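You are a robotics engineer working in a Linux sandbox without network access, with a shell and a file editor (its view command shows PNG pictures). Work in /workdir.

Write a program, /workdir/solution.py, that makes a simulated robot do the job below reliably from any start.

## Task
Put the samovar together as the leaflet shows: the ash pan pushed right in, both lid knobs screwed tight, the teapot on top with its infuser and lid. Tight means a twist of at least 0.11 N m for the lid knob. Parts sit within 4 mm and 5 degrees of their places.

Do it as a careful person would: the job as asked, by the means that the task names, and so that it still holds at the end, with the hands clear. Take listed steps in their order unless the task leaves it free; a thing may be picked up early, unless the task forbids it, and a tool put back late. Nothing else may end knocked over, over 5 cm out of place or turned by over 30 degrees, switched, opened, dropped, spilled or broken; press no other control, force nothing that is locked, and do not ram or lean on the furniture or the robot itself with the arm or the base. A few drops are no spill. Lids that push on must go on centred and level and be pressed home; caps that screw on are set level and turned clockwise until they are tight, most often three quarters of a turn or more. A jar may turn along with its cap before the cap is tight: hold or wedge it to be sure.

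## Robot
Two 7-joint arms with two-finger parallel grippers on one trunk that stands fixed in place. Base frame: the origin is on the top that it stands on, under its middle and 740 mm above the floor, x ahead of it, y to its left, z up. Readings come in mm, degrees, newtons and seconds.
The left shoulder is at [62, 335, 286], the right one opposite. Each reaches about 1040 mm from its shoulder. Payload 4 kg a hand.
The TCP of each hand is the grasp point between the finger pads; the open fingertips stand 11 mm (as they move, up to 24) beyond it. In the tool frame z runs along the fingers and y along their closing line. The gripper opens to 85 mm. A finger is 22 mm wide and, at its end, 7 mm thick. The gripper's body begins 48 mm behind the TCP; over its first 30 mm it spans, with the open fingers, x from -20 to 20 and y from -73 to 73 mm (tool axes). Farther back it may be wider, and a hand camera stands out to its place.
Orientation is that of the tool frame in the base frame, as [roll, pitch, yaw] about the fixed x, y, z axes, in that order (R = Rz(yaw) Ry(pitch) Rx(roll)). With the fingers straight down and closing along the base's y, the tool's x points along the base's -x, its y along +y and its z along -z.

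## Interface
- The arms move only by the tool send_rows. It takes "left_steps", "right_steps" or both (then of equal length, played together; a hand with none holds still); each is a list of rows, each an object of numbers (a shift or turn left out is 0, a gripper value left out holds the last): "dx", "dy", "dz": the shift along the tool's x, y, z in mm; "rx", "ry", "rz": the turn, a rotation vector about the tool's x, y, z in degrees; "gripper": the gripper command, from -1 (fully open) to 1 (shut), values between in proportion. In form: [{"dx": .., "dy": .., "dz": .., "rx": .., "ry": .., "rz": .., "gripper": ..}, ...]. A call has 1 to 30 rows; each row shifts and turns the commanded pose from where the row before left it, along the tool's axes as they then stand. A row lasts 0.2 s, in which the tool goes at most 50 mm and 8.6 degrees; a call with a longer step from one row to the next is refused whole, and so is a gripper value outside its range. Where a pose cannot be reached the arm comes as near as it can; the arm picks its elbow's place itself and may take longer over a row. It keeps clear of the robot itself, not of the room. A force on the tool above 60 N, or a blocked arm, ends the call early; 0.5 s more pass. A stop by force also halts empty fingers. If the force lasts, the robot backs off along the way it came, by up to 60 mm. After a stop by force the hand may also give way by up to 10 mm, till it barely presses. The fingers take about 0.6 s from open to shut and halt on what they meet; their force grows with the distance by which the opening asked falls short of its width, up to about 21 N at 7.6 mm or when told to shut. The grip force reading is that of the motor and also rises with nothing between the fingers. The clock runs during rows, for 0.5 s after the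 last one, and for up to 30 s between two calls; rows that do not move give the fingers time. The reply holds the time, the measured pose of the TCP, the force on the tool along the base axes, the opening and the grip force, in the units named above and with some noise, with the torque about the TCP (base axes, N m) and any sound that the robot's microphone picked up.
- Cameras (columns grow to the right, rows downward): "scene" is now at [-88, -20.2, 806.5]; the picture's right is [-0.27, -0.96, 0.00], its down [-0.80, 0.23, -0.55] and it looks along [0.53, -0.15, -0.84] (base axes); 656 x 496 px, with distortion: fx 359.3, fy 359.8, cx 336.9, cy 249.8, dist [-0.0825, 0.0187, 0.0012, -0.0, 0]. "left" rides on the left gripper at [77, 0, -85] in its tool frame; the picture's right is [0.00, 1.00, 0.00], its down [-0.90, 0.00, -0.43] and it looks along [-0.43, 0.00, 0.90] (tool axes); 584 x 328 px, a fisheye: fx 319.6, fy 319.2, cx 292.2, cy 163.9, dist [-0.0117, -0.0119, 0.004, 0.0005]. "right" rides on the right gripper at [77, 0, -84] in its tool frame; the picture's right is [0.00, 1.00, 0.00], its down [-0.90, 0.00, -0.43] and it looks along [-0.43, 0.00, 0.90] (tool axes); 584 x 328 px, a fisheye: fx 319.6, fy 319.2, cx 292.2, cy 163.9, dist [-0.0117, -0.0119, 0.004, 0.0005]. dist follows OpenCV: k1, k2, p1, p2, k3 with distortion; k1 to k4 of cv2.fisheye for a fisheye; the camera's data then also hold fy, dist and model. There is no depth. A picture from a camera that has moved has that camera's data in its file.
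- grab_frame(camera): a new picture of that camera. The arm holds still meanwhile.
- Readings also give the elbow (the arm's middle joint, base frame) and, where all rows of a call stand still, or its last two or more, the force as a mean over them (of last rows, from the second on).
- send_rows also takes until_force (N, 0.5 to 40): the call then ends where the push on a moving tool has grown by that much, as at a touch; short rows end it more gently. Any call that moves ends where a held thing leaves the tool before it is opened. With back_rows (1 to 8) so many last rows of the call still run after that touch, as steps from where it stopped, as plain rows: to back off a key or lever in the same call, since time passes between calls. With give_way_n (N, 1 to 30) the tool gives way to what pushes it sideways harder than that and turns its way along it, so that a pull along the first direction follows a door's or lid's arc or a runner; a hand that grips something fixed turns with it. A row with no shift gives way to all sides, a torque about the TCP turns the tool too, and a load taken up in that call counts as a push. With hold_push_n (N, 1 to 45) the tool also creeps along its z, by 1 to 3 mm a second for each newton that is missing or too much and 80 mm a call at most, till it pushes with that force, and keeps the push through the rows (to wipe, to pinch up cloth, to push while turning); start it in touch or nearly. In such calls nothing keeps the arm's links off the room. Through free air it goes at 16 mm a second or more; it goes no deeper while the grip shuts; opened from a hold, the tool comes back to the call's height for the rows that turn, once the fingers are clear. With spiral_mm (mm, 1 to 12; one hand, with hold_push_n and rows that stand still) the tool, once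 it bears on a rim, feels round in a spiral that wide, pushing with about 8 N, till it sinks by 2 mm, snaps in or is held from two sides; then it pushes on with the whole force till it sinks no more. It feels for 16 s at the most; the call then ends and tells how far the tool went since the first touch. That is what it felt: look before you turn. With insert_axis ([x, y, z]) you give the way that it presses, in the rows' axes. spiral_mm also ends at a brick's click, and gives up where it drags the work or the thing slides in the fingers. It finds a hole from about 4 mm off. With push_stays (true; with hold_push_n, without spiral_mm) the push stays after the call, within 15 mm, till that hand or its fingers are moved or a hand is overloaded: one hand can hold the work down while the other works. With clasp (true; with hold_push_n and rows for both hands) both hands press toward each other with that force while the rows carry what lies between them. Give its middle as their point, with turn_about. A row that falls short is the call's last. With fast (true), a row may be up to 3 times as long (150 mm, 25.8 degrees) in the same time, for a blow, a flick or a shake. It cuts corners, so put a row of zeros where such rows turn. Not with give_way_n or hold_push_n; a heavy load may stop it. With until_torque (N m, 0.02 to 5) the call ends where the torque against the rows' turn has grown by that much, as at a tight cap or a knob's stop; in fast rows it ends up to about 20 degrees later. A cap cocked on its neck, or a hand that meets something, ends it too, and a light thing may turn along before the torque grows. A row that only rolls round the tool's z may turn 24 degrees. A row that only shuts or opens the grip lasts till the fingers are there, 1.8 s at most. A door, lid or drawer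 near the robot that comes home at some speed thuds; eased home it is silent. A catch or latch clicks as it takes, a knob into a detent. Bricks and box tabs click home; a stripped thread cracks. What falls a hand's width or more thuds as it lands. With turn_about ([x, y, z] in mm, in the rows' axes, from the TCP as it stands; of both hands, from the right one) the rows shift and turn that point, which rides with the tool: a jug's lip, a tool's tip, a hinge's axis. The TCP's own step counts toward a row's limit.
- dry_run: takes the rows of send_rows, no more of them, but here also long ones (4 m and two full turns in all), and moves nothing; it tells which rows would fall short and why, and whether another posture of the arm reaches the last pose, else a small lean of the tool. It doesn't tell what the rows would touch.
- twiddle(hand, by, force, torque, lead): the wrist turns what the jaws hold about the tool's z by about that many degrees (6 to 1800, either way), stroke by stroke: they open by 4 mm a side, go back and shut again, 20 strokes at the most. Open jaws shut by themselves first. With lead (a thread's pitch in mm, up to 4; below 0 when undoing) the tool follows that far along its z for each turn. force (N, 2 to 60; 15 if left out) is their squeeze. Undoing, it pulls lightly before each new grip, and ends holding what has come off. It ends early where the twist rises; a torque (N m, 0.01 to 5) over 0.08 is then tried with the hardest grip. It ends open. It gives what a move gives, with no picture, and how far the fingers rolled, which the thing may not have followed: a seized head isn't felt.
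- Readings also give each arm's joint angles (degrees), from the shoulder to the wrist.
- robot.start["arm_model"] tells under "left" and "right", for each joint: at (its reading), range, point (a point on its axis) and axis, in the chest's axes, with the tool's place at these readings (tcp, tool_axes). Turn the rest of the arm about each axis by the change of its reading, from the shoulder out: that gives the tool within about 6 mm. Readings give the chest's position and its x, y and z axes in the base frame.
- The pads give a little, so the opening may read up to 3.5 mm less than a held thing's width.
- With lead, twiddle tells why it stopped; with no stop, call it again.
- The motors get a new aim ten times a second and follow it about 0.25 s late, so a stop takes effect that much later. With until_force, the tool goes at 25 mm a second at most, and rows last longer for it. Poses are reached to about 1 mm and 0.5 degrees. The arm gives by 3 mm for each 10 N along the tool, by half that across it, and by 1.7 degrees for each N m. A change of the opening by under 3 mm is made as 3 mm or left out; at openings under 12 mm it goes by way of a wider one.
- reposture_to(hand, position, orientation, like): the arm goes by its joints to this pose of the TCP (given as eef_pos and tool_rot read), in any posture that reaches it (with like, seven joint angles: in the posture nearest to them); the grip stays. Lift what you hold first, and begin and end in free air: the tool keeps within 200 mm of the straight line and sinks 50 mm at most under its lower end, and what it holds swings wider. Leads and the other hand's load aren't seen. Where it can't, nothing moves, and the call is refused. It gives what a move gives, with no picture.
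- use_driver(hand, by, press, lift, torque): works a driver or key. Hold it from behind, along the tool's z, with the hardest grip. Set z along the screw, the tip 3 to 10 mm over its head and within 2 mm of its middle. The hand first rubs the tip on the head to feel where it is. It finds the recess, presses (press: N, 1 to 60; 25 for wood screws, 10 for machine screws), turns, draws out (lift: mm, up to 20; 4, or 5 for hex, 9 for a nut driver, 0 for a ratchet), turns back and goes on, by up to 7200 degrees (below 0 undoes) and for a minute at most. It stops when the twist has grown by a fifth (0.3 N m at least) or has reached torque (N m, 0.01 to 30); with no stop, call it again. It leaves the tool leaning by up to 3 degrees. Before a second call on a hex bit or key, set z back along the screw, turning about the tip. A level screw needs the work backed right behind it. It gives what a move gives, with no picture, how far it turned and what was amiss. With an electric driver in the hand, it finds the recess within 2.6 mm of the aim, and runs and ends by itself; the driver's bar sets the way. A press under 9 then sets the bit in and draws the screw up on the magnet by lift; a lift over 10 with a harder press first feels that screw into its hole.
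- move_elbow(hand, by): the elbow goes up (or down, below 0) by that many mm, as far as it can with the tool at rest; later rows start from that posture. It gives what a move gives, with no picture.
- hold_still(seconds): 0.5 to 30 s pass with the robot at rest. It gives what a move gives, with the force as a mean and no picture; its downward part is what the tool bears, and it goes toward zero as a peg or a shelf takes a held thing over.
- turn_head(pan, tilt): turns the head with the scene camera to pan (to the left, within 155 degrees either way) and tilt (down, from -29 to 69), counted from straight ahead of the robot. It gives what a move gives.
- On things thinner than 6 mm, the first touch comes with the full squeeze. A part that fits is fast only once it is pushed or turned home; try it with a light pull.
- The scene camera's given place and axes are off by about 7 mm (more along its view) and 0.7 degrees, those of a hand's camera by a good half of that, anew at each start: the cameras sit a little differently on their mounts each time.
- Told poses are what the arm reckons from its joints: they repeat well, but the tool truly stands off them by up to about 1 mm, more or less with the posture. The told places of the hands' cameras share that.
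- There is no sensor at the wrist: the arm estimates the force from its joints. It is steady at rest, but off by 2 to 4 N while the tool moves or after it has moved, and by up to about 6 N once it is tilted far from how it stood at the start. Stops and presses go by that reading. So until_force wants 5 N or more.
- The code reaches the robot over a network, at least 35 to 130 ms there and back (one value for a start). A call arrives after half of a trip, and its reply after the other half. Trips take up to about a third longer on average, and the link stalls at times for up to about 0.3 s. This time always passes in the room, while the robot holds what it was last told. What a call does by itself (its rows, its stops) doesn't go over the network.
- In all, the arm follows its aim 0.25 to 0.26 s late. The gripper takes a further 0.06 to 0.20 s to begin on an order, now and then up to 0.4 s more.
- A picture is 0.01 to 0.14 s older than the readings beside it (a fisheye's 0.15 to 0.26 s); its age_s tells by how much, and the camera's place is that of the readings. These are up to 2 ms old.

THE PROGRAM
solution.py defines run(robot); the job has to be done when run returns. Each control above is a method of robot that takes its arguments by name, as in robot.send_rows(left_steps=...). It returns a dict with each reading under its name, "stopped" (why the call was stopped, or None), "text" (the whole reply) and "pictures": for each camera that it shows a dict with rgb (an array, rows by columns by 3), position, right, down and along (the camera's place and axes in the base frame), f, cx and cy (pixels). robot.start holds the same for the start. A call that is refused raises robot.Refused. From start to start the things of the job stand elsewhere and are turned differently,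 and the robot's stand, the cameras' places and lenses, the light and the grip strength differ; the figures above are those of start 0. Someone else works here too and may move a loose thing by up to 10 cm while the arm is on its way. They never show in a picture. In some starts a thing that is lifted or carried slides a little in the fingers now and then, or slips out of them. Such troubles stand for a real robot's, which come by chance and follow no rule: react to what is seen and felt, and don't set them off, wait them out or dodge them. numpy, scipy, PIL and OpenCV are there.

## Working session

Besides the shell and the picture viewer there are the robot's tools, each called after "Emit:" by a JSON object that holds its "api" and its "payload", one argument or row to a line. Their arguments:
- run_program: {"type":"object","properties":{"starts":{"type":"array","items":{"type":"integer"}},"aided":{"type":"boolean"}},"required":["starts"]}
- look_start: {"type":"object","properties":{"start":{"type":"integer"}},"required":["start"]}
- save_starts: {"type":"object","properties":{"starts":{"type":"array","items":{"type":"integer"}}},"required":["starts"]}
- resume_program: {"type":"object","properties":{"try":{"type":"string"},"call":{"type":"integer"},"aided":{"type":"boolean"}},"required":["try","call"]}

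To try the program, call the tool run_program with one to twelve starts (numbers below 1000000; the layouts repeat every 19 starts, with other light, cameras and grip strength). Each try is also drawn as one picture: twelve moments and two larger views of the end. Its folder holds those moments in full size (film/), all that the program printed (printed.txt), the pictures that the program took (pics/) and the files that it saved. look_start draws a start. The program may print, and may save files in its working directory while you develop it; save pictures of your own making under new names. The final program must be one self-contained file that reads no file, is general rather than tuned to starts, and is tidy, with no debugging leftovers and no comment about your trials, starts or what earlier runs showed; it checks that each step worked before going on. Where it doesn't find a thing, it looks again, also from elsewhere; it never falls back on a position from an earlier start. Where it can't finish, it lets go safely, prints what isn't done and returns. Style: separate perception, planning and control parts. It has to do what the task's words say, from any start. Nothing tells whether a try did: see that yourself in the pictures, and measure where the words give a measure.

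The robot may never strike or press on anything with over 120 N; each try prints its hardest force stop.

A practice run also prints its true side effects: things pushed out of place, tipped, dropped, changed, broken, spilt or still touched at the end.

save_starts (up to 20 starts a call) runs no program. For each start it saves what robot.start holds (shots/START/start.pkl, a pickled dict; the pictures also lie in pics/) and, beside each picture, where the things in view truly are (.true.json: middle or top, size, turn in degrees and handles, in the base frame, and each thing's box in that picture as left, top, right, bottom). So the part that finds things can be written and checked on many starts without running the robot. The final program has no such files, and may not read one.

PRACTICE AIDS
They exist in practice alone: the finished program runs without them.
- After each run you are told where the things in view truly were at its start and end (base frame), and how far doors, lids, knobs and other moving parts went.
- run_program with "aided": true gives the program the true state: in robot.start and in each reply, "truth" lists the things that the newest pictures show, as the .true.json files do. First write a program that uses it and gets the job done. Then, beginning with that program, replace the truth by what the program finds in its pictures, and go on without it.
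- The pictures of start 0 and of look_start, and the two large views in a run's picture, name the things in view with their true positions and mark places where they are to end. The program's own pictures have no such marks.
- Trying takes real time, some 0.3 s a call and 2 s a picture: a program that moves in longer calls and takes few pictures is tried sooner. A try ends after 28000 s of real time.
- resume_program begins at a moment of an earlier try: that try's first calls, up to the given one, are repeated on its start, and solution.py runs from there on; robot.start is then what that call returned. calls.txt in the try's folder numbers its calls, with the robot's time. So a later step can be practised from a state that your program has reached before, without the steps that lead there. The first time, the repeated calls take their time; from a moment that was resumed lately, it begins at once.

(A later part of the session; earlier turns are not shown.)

```bash
cd /workdir && cat src/f_watch.py src/h_control.py
```

```text
from f_vision import *  # DEV

NAMES = ["boiler", "block"] + [seat.name for seat in SEATS]
HAND_MOUNT = np.array([3, 3, 3, 0.4, 0.4, 0.4])
HEAD_MOUNT = np.array([6, 6, 9, 0.8, 0.8, 0.8])


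class Watcher:
    """Keeps the world up to date from pictures."""

    def __init__(self):
        self.world = World()
        self.mounts, self.whites = {}, {}
        self.grain = {}  # for each thing, the size of a pixel where it was last measured
        self.lost, self.fallen = set(), set()
        self.drawings = 0.0  # how many of the leaflet's drawings were made out
        self.spots = np.mgrid[-200:1200:35, -900:900:35, 12:13].reshape(3, -1).T.astype(float)
        self.searched = np.zeros(len(self.spots), bool)

    def picture(self, camera, data, bodies):
        """A picture with the robot masked out. Each body holds an arm's balls, its tool's pose and its opening."""
        picture = Picture(camera, data, self.mounts.get(camera, np.eye(4)))
        for hand, (balls, tool, opening) in bodies.items():
            picture.hide_balls(balls[:14] if hand == camera else balls)
            if hand == camera:
                picture.range[picture.outline_of(fingers_shape(opening), tool, 3 if hand in self.mounts else 7)] = 0
        if self.world.table is not None:
            picture.balance(self.world, self.whites.get(camera))
            self.whites[camera] = picture.white
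        return picture

    def missing(self):
        return [name for name in NAMES if name not in self.world.things or name in self.lost]

    def note(self, picture, name, T):
        self.world.things[name] = T
        self.grain[name] = picture.pixel_size(self.world.middle(name))
        self.lost.discard(name)

    def lose(self, name, fell=False):
        self.lost.add(name)
        self.fallen |= {kind_of(name)} if fell else set()
        self.searched[:] = False

    def read_room(self, pictures):
        """Finds the table, the larger things, the leaflet and the wall."""
        world = self.world
        world.table = find_table([picture for picture in pictures if picture.camera == "scene"])
        for picture in pictures:
            picture.balance(world)
            wanted = [name for name in ("boiler", "lid") if name not in world.things]
            for name, T in discover(picture, world, wanted).items() if wanted else ():
                self.note(picture, name, T)
        self.drawings, world.things["leaflet"] = find_leaflet(pictures, world)
        world.things["wall"] = wall_behind(world.table, world.things["leaflet"])

    def sight_boiler(self, picture):
        """Finds the boiler anew, before anything is fitted to it."""
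        found = discover(picture, World(table=self.world.table), ["boiler"])
        if found and picture.pixel_size(found["boiler"][:3, 3]) < 0.8 * self.grain.get("boiler", np.inf):
            self.note(picture, "boiler", found["boiler"])
        return bool(found)

    def calibrate_hand(self, pictures):
        """Finds how a hand's camera sits on its mount from several views of the boiler, and which way that faces."""
        bare, trials = World(table=self.world.table), []
        evidences = [Evidence(picture, bare) for picture in pictures]
        boiler = [Group(["boiler"], self.world.things["boiler"], (8, 8, 0, 0, 0, 5))]
        things = adjust(pictures, {"boiler": boiler[0].pivot}, boiler, (12, 6), HAND_MOUNT)
        for flip in FLIPS["boiler"]:
            T = things["boiler"] @ turn(Z, flip)
            trials.append((sum(each.slide("boiler", T, 0.0, 0)[0] * each.picture.pixel_size(T[:3, 3]) ** 2 for each in evidences), T))
        things = adjust(pictures, {"boiler": max(trials, key=lambda trial: trial[0])[1]}, boiler, (4, 2), HAND_MOUNT)
        if np.median([judge(picture, things, "boiler").quality for picture in pictures]) < 0.45:
            raise Trouble("the views of the boiler don't agree")
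        self.mounts[pictures[0].camera] = inverse(pictures[0].told) @ pictures[0].T
        self.note(pictures[-1], "boiler", things["boiler"])

    def calibrate_head(self, pictures):
        """Finds how the scene camera sits from the things that the hands have seen; forgets what only it has seen."""
        picture, world = pictures[-1], self.world
        found = discover(picture, World(table=world.table), ["boiler"])
        if found:
            ways = [apply(T, (0, 0, 120)) - picture.eye for T in (found["boiler"], world.things["boiler"])]
            picture.T = pose(picture.eye, swing(*ways) @ picture.T[:3, :3])
        self.world = world = world.changed(**{name: None for name, grain in self.grain.items() if grain > 1.8})
        adjust([picture], world.things, [Group(list(set(NAMES) & set(world.things)), np.eye(4), np.zeros(6))], (6, 3, 2), HEAD_MOUNT)
        self.mounts["scene"] = inverse(picture.told) @ picture.T
        for each in pictures:
            each.T = each.told @ self.mounts["scene"]

    def review(self, picture, leave=()):
        """Checks the loose things that a picture shows, and looks in it for those that are missing."""
        world, absent, sought = self.world, set(), [name for name in self.missing() if name not in leave]
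        for name in set(NAMES[1:]) - {*world.fitted, *leave, *sought}:
            if Faces(picture, world.things, name).share > 0.6:
                things = adjust([picture], world.things, [level_group(world, name, 3, 4)], (4, 2))
                verdict, finer = judge(picture, things, name), self.grain[name] / picture.pixel_size(world.middle(name))
                if verdict.quality < 0.3:
                    absent.add(name)
                if name in absent or finer > 1.5 or (finer > 0.8 and not verdict.found):
                    sought.append(name)
                elif finer > 0.8:
                    self.note(picture, name, things[name])
        found = discover(picture, world.changed(**dict.fromkeys(sought)), sought, self.fallen) if sought else {}
        for name, T in found.items():
            alikes = [each for each in sought if kind_of(each) == kind_of(name)]
            name = min(alikes, key=lambda each: self.strangeness(each, T, each in absent))
            self.note(picture, name, T)
            sought.remove(name)
        for name in absent.intersection(sought):
            self.lose(name)
        spots, rays = self.spots, unit(self.spots - picture.eye)
        distance = np.linalg.norm(spots - picture.eye, axis=1)
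        self.searched |= picture.shows(spots) & (distance < 520) & (cast_all(world.things, picture.eye, rays)[0] > distance - 40)

    def strangeness(self, name, T, absent):
        """How unlikely it is that the thing seen at T is the one of that name."""
        if name not in self.world.things:
            return 60.0
        distance = np.linalg.norm(apply(T, SHAPES[kind_of(name)].centre) - self.world.middle(name))
        return min(distance, 50.0) if absent or name in self.lost else distance

    def spot_to_search(self, name):
        """Where to look next for a thing; None when all of the table has been searched."""
        left = ~self.searched & (self.world.inside_table(self.spots) > 0)
        left &= self.world.changed(**{name: None}).room(self.spots[:, None], 0.0) > 5
        if not left.any():
            return None
        likely = self.world.middle(name if name in self.world.things else "boiler")
        spots = self.spots[left]
        worth = np.exp(-cdist(spots, spots, "sqeuclidean") / 130 ** 2) @ np.exp(-np.linalg.norm(spots - likely, axis=1) / 150)
        return spots[worth.argmax()]

    def give_up_on(self, spot):
        self.searched |= np.linalg.norm(self.spots - spot, axis=1) < 80

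    def measure(self, pictures, name):
        """Measures a loose part from close by."""
        world, kind = self.world, kind_of(name)
        T = world.things[name]
        steady = T[2, 2] > 0.999 and abs(T[2, 3]) < 1
        group = Group([name], pose(world.middle(name)), (3, 3, 0, 0, 0, 6) if steady else (3, 3, 1.5, 2, 2, 6))
        things = adjust(pictures, world.things, [group], (6, 3, 2))
        verdicts = [judge(picture, things, name) for picture in pictures]
        if not any(verdict.found for verdict in verdicts) or any(v.share > 0.5 and v.quality < 0.3 for v in verdicts):
            self.lose(name)
            raise Trouble(f"the {kind} is not where it was")
        self.note(pictures[-1], name, things[name])

    def follow_samovar(self, picture, focus=None):
        """Measures the boiler and all that is fitted to it as one, with most weight about a point."""
        world = self.world
        names, top = ["boiler", *world.fitted], "lid" if "lid" in world.fitted else "boiler"
        if Faces(picture, world.things, top).share < 0.1:
            return
        things = world.things
        for wide in (False, True):
            if wide:
                T = things[top]
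                evidence = Evidence(picture, world.changed(**dict.fromkeys(names)))
                for span in (110, 20):
                    spot = np.append(apply(T, SHAPES[top].centre)[:2], things[top][2, 3])
                    T = evidence.best_near(top, (0, 0), spot, span)[1]
                change = nearest_alike(top, T, things[top]) @ inverse(things[top])
                things = {**things, **{name: change @ things[name] for name in names}}
            pivot = things["boiler"] if focus is None else pose(focus)
            fitted = adjust([picture], things, [Group(names, things["boiler"], (5, 5, 0, 0, 0, 3))], (7, 3))
            fitted = adjust([picture], fitted, [Group(names, pivot, (1, 1, 0, 0, 0, 0.5), 45.0)], (2,))
            if judge(picture, fitted, top).quality > (0.5 if wide else 0.4):
                world.things.update(fitted)
                return
        raise Trouble("the samovar is not where it was")

    def in_fingers(self, picture, name, tool, held):
        """How the part in the fingers seems to lie in the tool's frame; None if it can't be made out."""
        best = None
        for dx, dz in [(0, 0), (0, 6), (0, 12), (5, 3), (-5, 3), (0, -5)]:
            things = {**self.world.things, name: tool @ shift(dx, 0, dz) @ held}
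            things = adjust([picture], things, [Group([name], tool @ shift(z=15), (4, 0.4, 4, 0.5, 8, 0.5))], (7, 3, 2))
            quality = judge(picture, things, name).quality
            if quality > (best[0] if best else 0.4):
                best = quality, inverse(tool) @ things[name]
            if quality > 0.62:
                break

    def apart(self, picture, name, A, B):
        """By how many pixels the edges of a thing at two poses lie apart."""
        edges = Edges(picture, {name: A}, name)
        moves = picture.project(apply(B @ inverse(A), edges.points)) - edges.pixels
        return np.sqrt(np.sum(edges.worth * np.sum(moves * edges.across, 1) ** 2) / (edges.worth.sum() + 1e-6))

    def inspect(self, pictures, name):
        """Measures a part that was just let go of; False if it is not there."""
        world = self.world
        freedom = (2, 2, 1.5, 2, 2, 4)
        things = adjust(pictures, world.things, [Group([name], pose(world.middle(name)), freedom)], (7, 3, 2))
        if max(judge(picture, things, name).quality for picture in pictures) < 0.4:
            return False
        self.note(pictures[-1], name, things[name])
        return True
from g_plan import *  # DEV
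from f_watch import *  # DEV

# ======================================================================================
# Control
# ======================================================================================


class Rig:
    """The robot's controls, with poses as matrices."""

    def __init__(self, robot):
        self.robot, self.reading = robot, robot.start
        chest = pose(self.reading["chest position"], np.array(self.reading["chest axes"]).T)
        self.arms = {hand: Arm(self.reading["arm_model"][hand], chest) for hand in HANDS}
        self.aims = {hand: self.tool(hand) for hand in HANDS}  # the commanded poses, from which rows go on

    def call(self, control, **arguments):
        """Runs a control and returns why it stopped early, if it did."""
        try:
            self.reading = getattr(self.robot, control)(**arguments)
        except self.robot.Refused as refusal:
            raise Trouble(f"{control} was refused: {refusal}") from refusal
        return self.reading["stopped"]

    def move(self, hand, aim, control, arguments):
        stopped = self.call(control, **arguments)
        distance, angle = gap(aim, self.tool(hand))
        if not stopped and (distance > 6 or angle > 4):
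            stopped = "the arm fell short"
        self.aims[hand] = self.tool(hand) if stopped else aim
        return stopped

    def posture(self, hand):
        return np.array(self.reading[f"{hand}_joint angles"], float)

    def postures(self):
        return {hand: self.posture(hand) for hand in HANDS}

    def tool(self, hand):
        R = Rotation.from_euler("xyz", self.reading[f"{hand}_tool_rot"], degrees=True).as_matrix()
        return pose(self.reading[f"{hand}_eef_pos"], R)

    def opening(self, hand):
        return self.reading[f"{hand}_opening"]

    def force(self, hand):
        return np.array(self.reading[f"{hand}_contact_force"], float)

    def bodies(self):
        return {hand: (arm.balls(self.posture(hand), self.opening(hand)), self.tool(hand), self.opening(hand))
                for hand, arm in self.arms.items()}

    def open_to(self, hand, opening):
        self.call("send_rows", **{f"{hand}_steps": [{"gripper": float(np.clip(1 - opening / 42.5, -1, 1))}]})

    def line(self, hand, target, step=25.0, **options):
        """Moves the tool straight to a pose, by about that many mm a row."""
        start = self.aims[hand]
        distance, angle = gap(start, target)
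        count = int(np.clip(np.ceil(max(distance / step, angle / 5)), 1, 30))
        poses = [between(start, target, i / count) for i in range(count + 1)]
        moves = [inverse(a) @ b for a, b in zip(poses, poses[1:])]
        rows = [dict(zip(("dx", "dy", "dz", "rx", "ry", "rz"), map(float, [*m[:3, 3], *rotvec(m[:3, :3])]))) for m in moves]
        return self.move(hand, target, "send_rows", {f"{hand}_steps": rows, **options})

    def roll(self, hand, angle, step=14.0, **options):
        """Turns the tool about its own axis."""
        count = int(np.clip(np.ceil(abs(angle) / step), 1, 30))
        rows = [{"rz": float(angle / count)}] * count
        return self.move(hand, self.aims[hand] @ turn(Z, angle), "send_rows", {f"{hand}_steps": rows, **options})

    def swing_to(self, hand, q):
        """Goes to a posture by the joints."""
        T = self.arms[hand].tool_pose(q)
        angles = Rotation.from_matrix(T[:3, :3]).as_euler("xyz", degrees=True)
        return self.move(hand, T, "reposture_to", dict(hand=hand, position=T[:3, 3].tolist(), orientation=angles.tolist(), like=q.tolist()))

    def twiddle(self, hand, **options):
        stopped = self.call("twiddle", hand=hand, **options)
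        self.aims[hand] = self.tool(hand)
        return stopped

    def frame(self, camera):
        return self.robot.grab_frame(camera=camera)["pictures"][camera]
```

```bash
cd /workdir && cat src/a_base.py src/c_parts.py src/d_body.py
```

```text
"""Assembles the samovar as its leaflet shows.

Lengths are in mm, angles in degrees and poses are 4 x 4 matrices in the base frame.
The file has five parts: geometry, models, perception, planning and control; the job comes last.
"""
import copy
import itertools
from dataclasses import dataclass, field

import cv2
import numpy as np
from scipy import ndimage
from scipy.sparse.csgraph import dijkstra
from scipy.spatial.distance import cdist
from scipy.spatial.transform import Rotation

# ======================================================================================
# Geometry
# ======================================================================================

X, Y, Z = np.eye(3)
HANDS = ("left", "right")


class Trouble(Exception):
    """A step did not go as planned."""


def unit(v):
    v = np.asarray(v, float)
    return v / (np.linalg.norm(v, axis=-1, keepdims=True) + 1e-12)


def wrap(angle, period=360.0):
    return (angle + period / 2) % period - period / 2


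def rotation(axis, angle):
    return Rotation.from_rotvec(unit(axis) * angle, degrees=True).as_matrix()


def rotvec(R):
    return Rotation.from_matrix(R).as_rotvec(degrees=True)


def pose(p=(0, 0, 0), R=None):
    T = np.eye(4)
    T[:3, 3] = p
    if R is not None:
        T[:3, :3] = R
    return T


def shift(x=0.0, y=0.0, z=0.0):
    return pose((x, y, z))


def turn(axis, angle):
    return pose(R=rotation(axis, angle))


def inverse(T):
    return pose(-T[:3, :3].T @ T[:3, 3], T[:3, :3].T)


def apply(T, points):
    return np.asarray(points, float) @ T[:3, :3].T + T[:3, 3]


def moved(T, v):
    """T shifted by v in the base frame."""
    return pose(T[:3, 3] + v, T[:3, :3])


def heading(v):
    return float(np.degrees(np.arctan2(v[1], v[0])))


def angle_between(a, b):
    return float(np.degrees(np.arccos(np.clip(unit(a) @ unit(b), -1, 1))))


def gap(A, B):
    """Distance and angle between two poses."""
    return np.linalg.norm(A[:3, 3] - B[:3, 3]), np.linalg.norm(rotvec(A[:3, :3].T @ B[:3, :3]))


def between(A, B, s):
    R = A[:3, :3] @ Rotation.from_rotvec(s * rotvec(A[:3, :3].T @ B[:3, :3]), degrees=True).as_matrix()
    return pose(A[:3, 3] + s * (B[:3, 3] - A[:3, 3]), R)


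def frame(p, z, x):
    """The pose at p with that z axis and its x axis as near to x as can be."""
    z = unit(z)
    x = unit(x - z * (z @ x))
    return pose(p, np.column_stack([x, np.cross(z, x), z]))


def swing(a, b):
    """The least rotation that takes direction a to direction b."""
    return rotation(np.cross(a, b), angle_between(a, b))
from b_shape import *  # DEV


def boiler_shape():
    s = Shape()
    s.box((-70, -70, 8.4), (-23, 70, 44.7), BRASS).box((23, -70, 8.4), (70, 70, 44.7), BRASS)
    s.box((-70, -70, 8.4), (70, 70, 15), BRASS).box((-70, -70, 43), (70, 70, 44.7), BRASS)
    s.box((-23, -69.8, 15), (23, 69, 43), HOLLOW).box((-70, 69, 8.4), (70, 70, 44.7), BRASS)
    for x, y in itertools.product((-58, 58), repeat=2):
        s.tube([(x, y, 0), (x, y, 8.4)], [7, 7], BRASS)
    s.lathe([(60, 44.7, COPPER), (65.5, 55.9, COPPER), (72.3, 74.5, COPPER), (72.5, 142, COPPER), (69, 160.3, COPPER),
             (67, 160.3, IRON), (67, 70, IRON), (56.5, 56, STEEL), (22.6, 56, IRON), (22.6, 180, STEEL),
             (20.3, 180, HOLLOW), (20.3, 60, HOLLOW), (0, 60, HOLLOW)])
    s.tube([(-65, 0, 76), (-120, 0, 76)], [6.8, 6.8], BRASS)
    s.lathe([(0, 64, BRASS), (11, 64, BRASS), (11, 89.3, BRASS), (5.5, 89.3, HOLLOW), (5.5, 83.5, HOLLOW),
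             (0, 83.5, HOLLOW)], (-120, 0, 0))
    return s.tube([(-120, 0, 76), (-146.8, 0, 75.7), (-150.5, 0, 68.4), (-152, 0, 54)], [5] * 4, BRASS)


def pan_shape():
    s = Shape().box((-22, 0, 0.3), (22, 58, 2.3), BLACK).box((-19.7, 58, 1.8), (19.7, 62.8, 19.3), BLACK)
    for low, high in ((-22, 0), (-19, 58)), ((19, 0), (22, 58)), ((-22, 55), (22, 58)), ((-22, 0), (22, 3)):
        s.box((*low, 0.3), (*high, 21.7), BLACK)
    return s.box((-29, -2, 0), (29, 0, 27.6), BRASS).box((-7, -42.5, 8.8), (7, -2, 21), BROWN)


def handle_shape():
    s = Shape().lathe([(0, 0, BRASS), (4.4, 0, BRASS), (4.8, 2, BRASS), (4.8, 22.5, BRASS), (8, 22.5, BRASS),
                       (8, 25.4, BRASS), (0, 25.4, BRASS)])
    return s.box((-3.6, -14.6, 25.4), (3.6, 14.6, 46.3), BROWN)


def lid_shape():
    s = Shape().lathe([(64, 0, COPPER), (64, 5.9, COPPER), (72, 5.9, COPPER), (72, 8.8, COPPER), (27.6, 15.2, COPPER),
                       (27.6, 29.8, COPPER), (24.1, 29.8, COPPER), (24.1, 14.2, COPPER), (62, 5.9, COPPER),
                       (62, 0, COPPER), (64, 0, COPPER)])
    for x in (-STUD, STUD):
        s.lathe([(7, 8, BRASS), (7, 19.7, BRASS), (2.7, 19.7, BRASS), (2.7, 31.3, BRASS), (0, 31.3, BRASS)], (x, 0, 0))
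    return s


def teapot_shape():
    s = Shape().lathe([(0, 0, TEAL), (24.3, 0, TEAL), (24.3, 4.2, TEAL), (29.5, 4.2, TEAL), (37, 17, CREAM),
                       (39.5, 25, TEAL), (40, 37.8, TEAL), (35.8, 46.2, TEAL), (29.4, 55.2, TEAL), (25.8, 59.8, TEAL),
                       (25.8, 71.5, CREAM), (22, 71.5, ANY), (22, 10, ANY), (0, 10, ANY)])
    s.tube([(-39, 0, 25), (-58, 0, 31.5), (-64, 0, 54.2), (-73, 0, 61.5)], [5] * 4, TEAL)
    return s.tube([(27, 0, 49), (52.5, 0, 52), (61.5, 0, 47), (64.5, 0, 36.6), (59, 0, 23), (35, 0, 20.5)], [4] * 6, BLACK)


def leaflet_shape():
    """The leaflet and its strut, with a margin."""
    s = Shape().box((-222, 0, -8), (222, 309, 10), CREAM, LEAFLET_FACE)
    return s.box((-222, 0, -10), (222, 272, 8), CREAM, shift(y=96.5) @ turn(X, 102))


STUD = 55.0
LEAFLET_FACE = shift(y=-96.5) @ turn(X, 62)
BLOCK = np.array([80, 22, 15.5])
TABLE_DEPTH = 860.0
SHAPES = dict(
    boiler=boiler_shape(), pan=pan_shape(), handle=handle_shape(), lid=lid_shape(), teapot=teapot_shape(),
    leaflet=leaflet_shape(),
    insert=Shape().lathe([(0, 0, IRON), (16.9, 0, IRON), (18.1, 2.2, IRON), (18.1, 89.6, IRON), (22.6, 89.6, IRON),
                          (22.6, 100.3, IRON), (21.9, 101.7, IRON), (15, 101.7, HOLLOW), (15, 5, HOLLOW), (0, 5, HOLLOW)]),
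    knob=Shape().lathe([(0, 8, HOLLOW), (3.5, 8, HOLLOW), (3.5, 0, BRASS), (8.4, 0, BRASS), (8.4, 11.4, BLACK),
                        (10.8, 14.6, BLACK), (10.8, 28.4, BLACK), (8.1, 32.8, BLACK), (0, 32.8, BLACK)]),
    ring=Shape().lathe([(24.8, 0, BRASS), (28.8, 0, BRASS), (28.8, 31.9, BRASS), (25.1, 31.9, BRASS), (24.8, 0, BRASS)]),
    infuser=Shape().lathe([(0, 0, STEEL), (17.4, 0, STEEL), (21, 5.5, STEEL), (21, 38.7, STEEL), (25.8, 38.7, STEEL),
                           (25.8, 50.3, STEEL), (19.1, 50.3, IRON), (19.1, 4, STEEL), (0, 4, STEEL)]),
    potlid=Shape().lathe([(0, 0, TEAL), (17, 0, TEAL), (17, 6.5, TEAL), (25.9, 6.5, TEAL), (25.9, 7.8, TEAL),
                          (16.7, 12, TEAL), (7.4, 13.8, BLACK), (7.4, 27.2, BLACK), (5, 30.3, BLACK), (0, 30.3, BLACK)]),
    block=Shape().box(BLOCK * (-1, -1, 0), BLOCK, WOOD).lathe(
        [(9.8, 15.5, WOOD), (9.8, 30, WOOD), (5.6, 30, BROWN), (5.6, 17, BROWN), (0, 17, BROWN)], (-56, 0, 0)),
    mast=Shape().tube([(0, 0, 0), (0, 0, 42)], [52, 52], ANY).box((-130, -27, 42), (92, 27, 102), ANY)
    .tube([(-15, 0, 100), (-160, 0, 720)], [30, 30], ANY),
    head=Shape().tube([(-110, 0, 700), (-110, 0, 900)], [90, 90], ANY),
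    wall=Shape().box((-1500, 0, 0), (1500, 400, 1500), ANY),
)
for each in SHAPES.values():
    each.done()

# How often a part looks the same in one turn about its own axis.
ROUND = 24
REPEATS = dict(boiler=1, pan=1, handle=2, insert=ROUND, lid=2, knob=ROUND, ring=ROUND, teapot=1, infuser=ROUND,
               potlid=ROUND, block=1, leaflet=1)

# The materials that give a thing away.
SIGNS = dict(boiler=[COPPER, BRASS, HOLLOW, IRON], lid=[COPPER], block=[WOOD], teapot=[TEAL], potlid=[TEAL], ring=[BRASS],
             pan=[BLACK, BROWN], insert=[IRON, HOLLOW], infuser=[IRON], knob=[BLACK, BRASS], handle=[BROWN, BRASS])

# The turns by which a thing is easily mistaken.
FLIPS = dict(boiler=(0, 90, 180, 270), teapot=(0, 180), block=(0, 180))

# The ways that a part can rest on the table, as turns about its x and y axes; the first is upright.
RESTS = dict(
    pan=[(0, 0), (180, 0), (0, 90), (0, -90)], handle=[(0, 0), (0, 84)], insert=[(0, 0), (0, 87), (0, 180)],
    lid=[(0, 0), (180, 0)], knob=[(0, 0), (0, 90), (0, 180)], ring=[(0, 0), (0, 90)],
    teapot=[(0, 0), (105, 0), (-105, 0), (180, 0)], infuser=[(0, 0), (0, 82), (0, 180)], potlid=[(0, 0), (0, 133)],
    boiler=[(0, 0)], block=[(0, 0)], leaflet=[(0, 0)],
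)


def resting(kind, rest, x=0.0, y=0.0, yaw=0.0, floor=0.0):
    """The pose of a part that rests in that way with its middle over (x, y)."""
    R = rotation(Z, yaw) @ rotation(Y, rest[1]) @ rotation(X, rest[0])
    middle = R @ SHAPES[kind].centre
    return pose((x - middle[0], y - middle[1], floor - (SHAPES[kind].hull @ R[2]).min()), R)


def alike(kind, T):
    """All poses in which the part looks and works as it does at T."""
    return np.array([T @ turn(Z, 360 * i / REPEATS[kind]) for i in range(REPEATS[kind])])


def nearest_alike(kind, T, near):
    """Of the poses in which the part looks and works as it does at T, the one that is turned most like near."""
    if REPEATS[kind] == ROUND:
        return pose(T[:3, 3], swing(near[:3, 2], T[:3, 2]) @ near[:3, :3])
    return min(alike(kind, T), key=lambda each: gap(each, near)[1])


def finger_tip(opening):
    """How far the fingertips stand beyond the TCP."""
    return np.sqrt(57.0 ** 2 - (opening / 2 - 6.2) ** 2) - 33.0


def fingers_shape(opening):
    """What a hand's camera sees of its own gripper, in the tool's frame."""
    s, y, tip = Shape(), opening / 2, finger_tip(opening)
    for side in (1, -1):
        s.box((-11, side * y, tip - 37.5), (11, side * (y + 7), tip), BLACK)
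        s.box((-9, side * (y + 7), tip - 52), (9, side * (y + 14), tip - 6), BLACK)
        s.box((-19.5, side * (y - 1), tip - 56), (19.5, side * (y + 13), tip - 38), BLACK)
        coupler = shift(0, side * (y + 17), tip - 48) @ turn(X, side * (36 - opening / 3))
        s.box((-14, -11, -45), (14, 11, 6), BLACK, coupler)
        knuckle = shift(0, side * (y + 6), tip - 45) @ turn(X, -side * np.degrees(np.arcsin((y - 6.2) / 57)))
        s.box((-20, -8, -57), (20, 8, 0), BLACK, knuckle)
    return s.done()


@dataclass(eq=False)
class Grip:
    T: np.ndarray  # the tool in the part's frame
    width: float
    lean: float  # of the tool from the part's axis
    spread: float  # the opening with which the hand comes and goes
    cost: float


def grips_at(point, width, holds, headings=(0,), leans=range(-165, 181, 15)):
    """Grips across a point. Each hold says how far from the pads' tips and middles the point lies."""
    found = []
    for yaw, lean, (rank, (depth, aside)) in itertools.product(headings, leans, enumerate(holds)):
        side = np.sign(np.sin(np.radians(2 * lean)).round(6))
        if side or not aside:
            T = pose(point, rotation(Z, yaw)) @ turn(Y, 180 + lean) @ shift(aside * side, 0, depth - finger_tip(width))
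            cost = 6 * rank + abs(lean) * (0.5 if lean > 0 else 0.8)
            found += [Grip(T, width, lean, width + 14, cost), Grip(T, width, lean, width + 7, cost + 20)]
    return found


def grips_by_the_ends(length):
    """Grips for a short round part that lies too close to something to be taken by its sides."""
    T = shift(z=length / 2) @ turn(X, 90) @ turn(Y, 90)
    return [Grip(T @ shift(z=depth - finger_tip(length)), length, 90, length + 10, 110) for depth in (6, 3)]


GRIPS = dict(
    pan=grips_at((0, -28, 15), 14, [(8, 0), (5, 0)], (90, -90)),
    handle=grips_at((0, 0, 37), 29.3, [(8, 0), (5, 0)], leans=range(-75, 76, 15)),
    insert=grips_at((0, 0, 96), 45, [(5.5, 0), (3, 0)]),
    lid=grips_at((0, 0, 23.5), 55.3, [(5.5, 0), (3, 0), (3, 4)], range(0, 180, 15), range(-60, 61, 15)),
    knob=grips_at((0, 0, 22), 21.4, [(6, 0), (6, -5), (3, -4)]) + grips_by_the_ends(32.8),
    ring=grips_at((0, 0, 19), 57.6, [(10, 0), (6, 0)]),
    teapot=grips_at((0, 0, 66.5), 51.6, [(5, 0), (3, 0)], range(0, 360, 15), range(-60, 61, 15)),
    infuser=grips_at((0, 0, 45), 51.6, [(5, 0), (3, 0)]),
    potlid=grips_at((0, 0, 22), 14.8, [(6, 0), (3.5, 0), (3, 4)]),
)


@dataclass
class Seat:
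    """Where a part belongs, in the frame of the boiler, and how it goes in."""
    name: str
    on: str
    place: tuple
    depth: float
    way: tuple = (0, 0, -1)
    slack: float = 2.5  # how far short of its place it may bear


SEATS = [
    Seat("pan", "boiler", (0, -70, 15.5), 63, (0, 1, 0)),
    Seat("handle", "boiler", (-120, 0, 66.8), 22.5),
    Seat("insert", "boiler", (0, 0, 90.2), 90),
    Seat("lid", "boiler", (0, 0, 154.3), 22),
    Seat("knob 1", "lid", (-STUD, 0, 174.0), 12, slack=10.5),
    Seat("knob 2", "lid", (STUD, 0, 174.0), 12, slack=10.5),
    Seat("ring", "lid", (0, 0, 184.1), 7),
    Seat("teapot", "ring", (0, 0, 210.3), 5.7),
    Seat("infuser", "teapot", (0, 0, 242.9), 39),
    Seat("potlid", "infuser", (0, 0, 287.9), 5.5),
]


PLACES = {"boiler": np.eye(4), **{seat.name: pose(seat.place) for seat in SEATS}}


def kind_of(name):
    return name.split()[0]
from c_parts import *  # DEV


def spin_matrices(axis, angles):
    K = np.cross(np.eye(3), axis)
    a = np.radians(angles)[:, None, None]
    return np.eye(3) + np.sin(a) * K + (1 - np.cos(a)) * (K @ K)


def hand_balls(opening):
    """Balls (x, y, z, radius) that cover the gripper and its camera, in the tool's frame."""
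    y, tip, knuckle = opening / 2, finger_tip(opening), 60 + opening / 12
    half = [(x, y + dy, tip - 0.5, 0.5) for x in (-10.5, 0, 10.5) for dy in (0.5, 6.5)]
    half += [(x, y + dy, tip - dz, 3.5) for x in (-7.5, 0, 7.5) for dy in (3.5, 9.5) for dz in (9, 17, 25, 33)]
    half += [(x, y + 11, tip - 42, 9) for x in (-7, 7)] + [(x, y + 21, tip - 52, 12) for x in (-8, 8)]
    half += [(x, knuckle - 13, tip - 86, 16) for x in (-7, 7)] + [(0, (y + knuckle) / 2 + 4, tip - 69, 17)]
    half += [(0, 18, -70, 24), (0, 44, -92, 24), (45, 25, -165, 36)]
    middle = [(0, 0, -100, 42), (0, 0, -125, 42), (0, 0, -150, 46), (78, 0, -99, 28), (50, 0, -122, 28)]
    return np.vstack([half, np.multiply(half, (1, -1, 1, 1)), middle])


class Arm:
    """Kinematics of one arm; joint angles come as arrays of shape (n, 7)."""

    # Balls that cover the links: between which joints, how far along, and the radius.
    LINKS = np.array([(0, 1, -0.6, 55), (0, 1, 0, 52), (0, 1, 0.5, 52), (1, 3, 0, 62), (1, 3, 0.15, 56), (1, 3, 0.3, 54),
                      (1, 3, 0.45, 54), (1, 3, 0.6, 54), (1, 3, 0.75, 56), (1, 3, 0.88, 60), (3, 5, 0, 66),
                      (3, 5, 0.2, 56), (3, 5, 0.4, 50), (3, 5, 0.6, 48), (3, 5, 0.8, 52), (5, 6, 0, 56),
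                      (5, 6, 0.35, 52), (5, 6, 0.7, 46), (5, 6, 1, 46), (5, 6, 1.3, 44)])

    def __init__(self, model, chest):
        points, axes = np.array(model["point"], float), unit(model["axis"])
        tool = pose(model["tcp"], Rotation.from_matrix(np.array(model["tool_axes"]).T).as_matrix())
        for i, angle in enumerate(model["at"]):
            back = pose(points[i]) @ turn(axes[i], -angle) @ pose(-points[i])
            points[i + 1:], axes[i + 1:] = apply(back, points[i + 1:]), axes[i + 1:] @ back[:3, :3].T
            tool = back @ tool
        self.points, self.axes, self.tool = apply(chest, points), axes @ chest[:3, :3].T, chest @ tool
        self.signs = np.sign(self.axes[:, 1] + self.axes[:, 2])
        self.low, self.high = np.array(model["range"], float).T
        self.low[5] = 5.0
        self.shoulder = self.points[1]
        self.upper, self.fore = self.points[3, 2] - self.points[1, 2], self.points[5, 2] - self.points[3, 2]
        self.hand = self.tool[2, 3] - self.points[5, 2]

    def forward(self, q):
        """Joint points, joint axes and the tool's pose."""
        q = np.atleast_2d(q)
        R, p = np.tile(np.eye(3), (len(q), 1, 1)), np.tile(self.points[0], (len(q), 1))
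        points, axes = np.empty((len(q), 7, 3)), np.empty((len(q), 7, 3))
        links = np.diff(np.vstack([self.points, self.tool[:3, 3]]), axis=0)
        for i in range(7):
            points[:, i], axes[:, i] = p, R @ self.axes[i]
            R = R @ spin_matrices(self.axes[i], q[:, i])
            p = p + R @ links[i]
        T = np.tile(np.eye(4), (len(q), 1, 1))
        T[:, :3, :3], T[:, :3, 3] = R @ self.tool[:3, :3], p
        return points, axes, T

    def tool_pose(self, q):
        return self.forward(q)[2][0]

    def link_balls(self, q):
        """The middles of the links' balls, and the tool's pose."""
        points, _, T = self.forward(q)
        a, b, s = self.LINKS[:, 0].astype(int), self.LINKS[:, 1].astype(int), self.LINKS[:, 2:3]
        return points[:, a] * (1 - s) + points[:, b] * s, T

    def balls(self, q, opening):
        """All balls of the arm in one posture."""
        links, T = self.link_balls(q)
        hand = hand_balls(opening)
        return np.vstack([np.c_[links[0], self.LINKS[:, 3]], np.c_[apply(T[0], hand[:, :3]), hand[:, 3]]])

    def slack(self, q):
        """How far the joints are from their ends."""
        return np.minimum(q - self.low, self.high - q).min(axis=-1)

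    def reaches(self, T):
        span = np.linalg.norm(T[..., :3, 3] - self.hand * T[..., :3, 2] - self.shoulder, axis=-1)
        return (span > 260) & (span < self.upper + self.fore - 8)

    def refine(self, q, T, rounds=5):
        """The postures nearest to q that put the tool at T, and which of them do."""
        q = np.array(q, float, ndmin=2)
        for i in range(rounds + 1):
            points, axes, now = self.forward(q)
            D = T[..., :3, :3] @ now[:, :3, :3].transpose(0, 2, 1)
            twist = 0.5 * np.stack([D[:, 2, 1] - D[:, 1, 2], D[:, 0, 2] - D[:, 2, 0], D[:, 1, 0] - D[:, 0, 1]], 1)
            error = np.hstack([T[..., :3, 3] - now[:, :3, 3], 300 * twist])
            done = np.linalg.norm(error, axis=1) < 0.3
            if i == rounds or done.all():
                return q, done
            J = np.concatenate([np.cross(axes, now[:, None, :3, 3] - points), 300 * axes], axis=2)
            step = J @ np.linalg.solve(J.transpose(0, 2, 1) @ J + 20 * np.eye(6), error[..., None])
            q += np.clip(np.degrees(step[..., 0]), -15, 15)

    def postures(self, T):
        """Rough postures that put the tool at T with the elbow in a row of places."""
        if not self.reaches(T):
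            return np.empty((0, 7))
        reach = T[:3, 3] - self.hand * T[:3, 2] - self.shoulder
        span = np.linalg.norm(reach)
        along = reach / span
        up = unit(Z - along * along[2] + 1e-6 * X)
        foot = (span ** 2 + self.upper ** 2 - self.fore ** 2) / (2 * span)
        a = np.radians(np.arange(-90, 91, 10))[:, None]
        elbow = foot * along + np.sqrt(self.upper ** 2 - foot ** 2) * (np.cos(a) * up + np.sin(a) * np.cross(along, up))
        side, elbow = np.repeat([1, -1], len(elbow)), np.tile(elbow, (2, 1))
        q1 = np.degrees(np.arctan2(side * elbow[:, 1], side * elbow[:, 0]))
        q2 = side * np.degrees(np.arccos(np.clip(elbow[:, 2] / self.upper, -1, 1)))
        R = spin_matrices(Z, q1) @ spin_matrices(Y, q2)
        fore = np.einsum("nji,nj->ni", R, unit(reach - elbow))
        q3, q4 = np.degrees(np.arctan2(fore[:, 1], fore[:, 0])), np.degrees(np.arccos(fore[:, 2]))
        R = R @ spin_matrices(Z, q3) @ spin_matrices(Y, q4)
        W = R.transpose(0, 2, 1) @ T[:3, :3] @ self.tool[:3, :3].T
        q5, q7 = np.degrees(np.arctan2(W[:, 1, 2], W[:, 0, 2])), np.degrees(np.arctan2(W[:, 2, 1], -W[:, 2, 0]))
        q = np.column_stack([q1, q2, q3, q4, q5, np.degrees(np.arccos(np.clip(W[:, 2, 2], -1, 1))), q7]) * self.signs
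        return q[self.slack(q) > 3]


@dataclass
class World:
    """What is known to stand where."""
    things: dict = field(default_factory=lambda: {"mast": np.eye(4), "head": np.eye(4)})
    table: tuple = None  # its pose and its half sizes
    fitted: list = field(default_factory=list)

    def changed(self, **poses):
        """A copy with some things elsewhere, or without those given as None."""
        things = {name: T for name, T in {**self.things, **poses}.items() if T is not None}
        return World(things, self.table, self.fitted)

    def middle(self, name):
        return apply(self.things[name], SHAPES[kind_of(name)].centre)

    def goal(self, seat):
        """Where a part is to sit, given where the part that carries it does."""
        boiler = self.things["boiler"]
        carrier = nearest_alike(seat.on, self.things[seat.on], boiler @ PLACES[seat.on])
        return pose([*apply(carrier @ inverse(PLACES[seat.on]), seat.place)[:2], seat.place[2]], boiler[:3, :3])

    def inside_table(self, points):
        T, half = self.table
        return (half - np.abs(apply(inverse(T), points)[..., :2])).min(-1)

    def floor(self, points):
        """The height of what a loose part would rest on at these points."""
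        if "block" not in self.things:
            return np.zeros(points.shape[:-1])
        return BLOCK[2] * (np.abs(apply(inverse(self.things["block"]), points)[..., :2]) < BLOCK[:2]).all(-1)

    def has_place(self, name, T):
        """Whether a thing at that pose would stand on the table and clear of the others."""
        shape = SHAPES[kind_of(name)]
        points = apply(T, np.vstack([shape.skin, shape.centre]))
        return self.inside_table(points[-1]) > -10 and self.changed(**{name: None}).room(points[None], 0.0)[0] > -6

    def room(self, centres, radii, enough=40.0):
        """The least gap between each set of balls and the table or the things on it."""
        points, radii = centres.reshape(-1, 3), np.broadcast_to(radii, centres.shape[:-1]).ravel()
        d = np.minimum(points[:, 2] - radii, enough)
        for name, T in self.things.items():
            shape = SHAPES[kind_of(name)]
            near = np.flatnonzero(np.sum((points - self.middle(name)) ** 2, 1) < (shape.radius + radii + enough) ** 2)
            if len(near):
                d[near] = np.minimum(d[near], shape.distance((points[near] - T[:3, 3]) @ T[:3, :3]) - radii[near])
        return d.reshape(centres.shape[:-1]).min(-1)
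```

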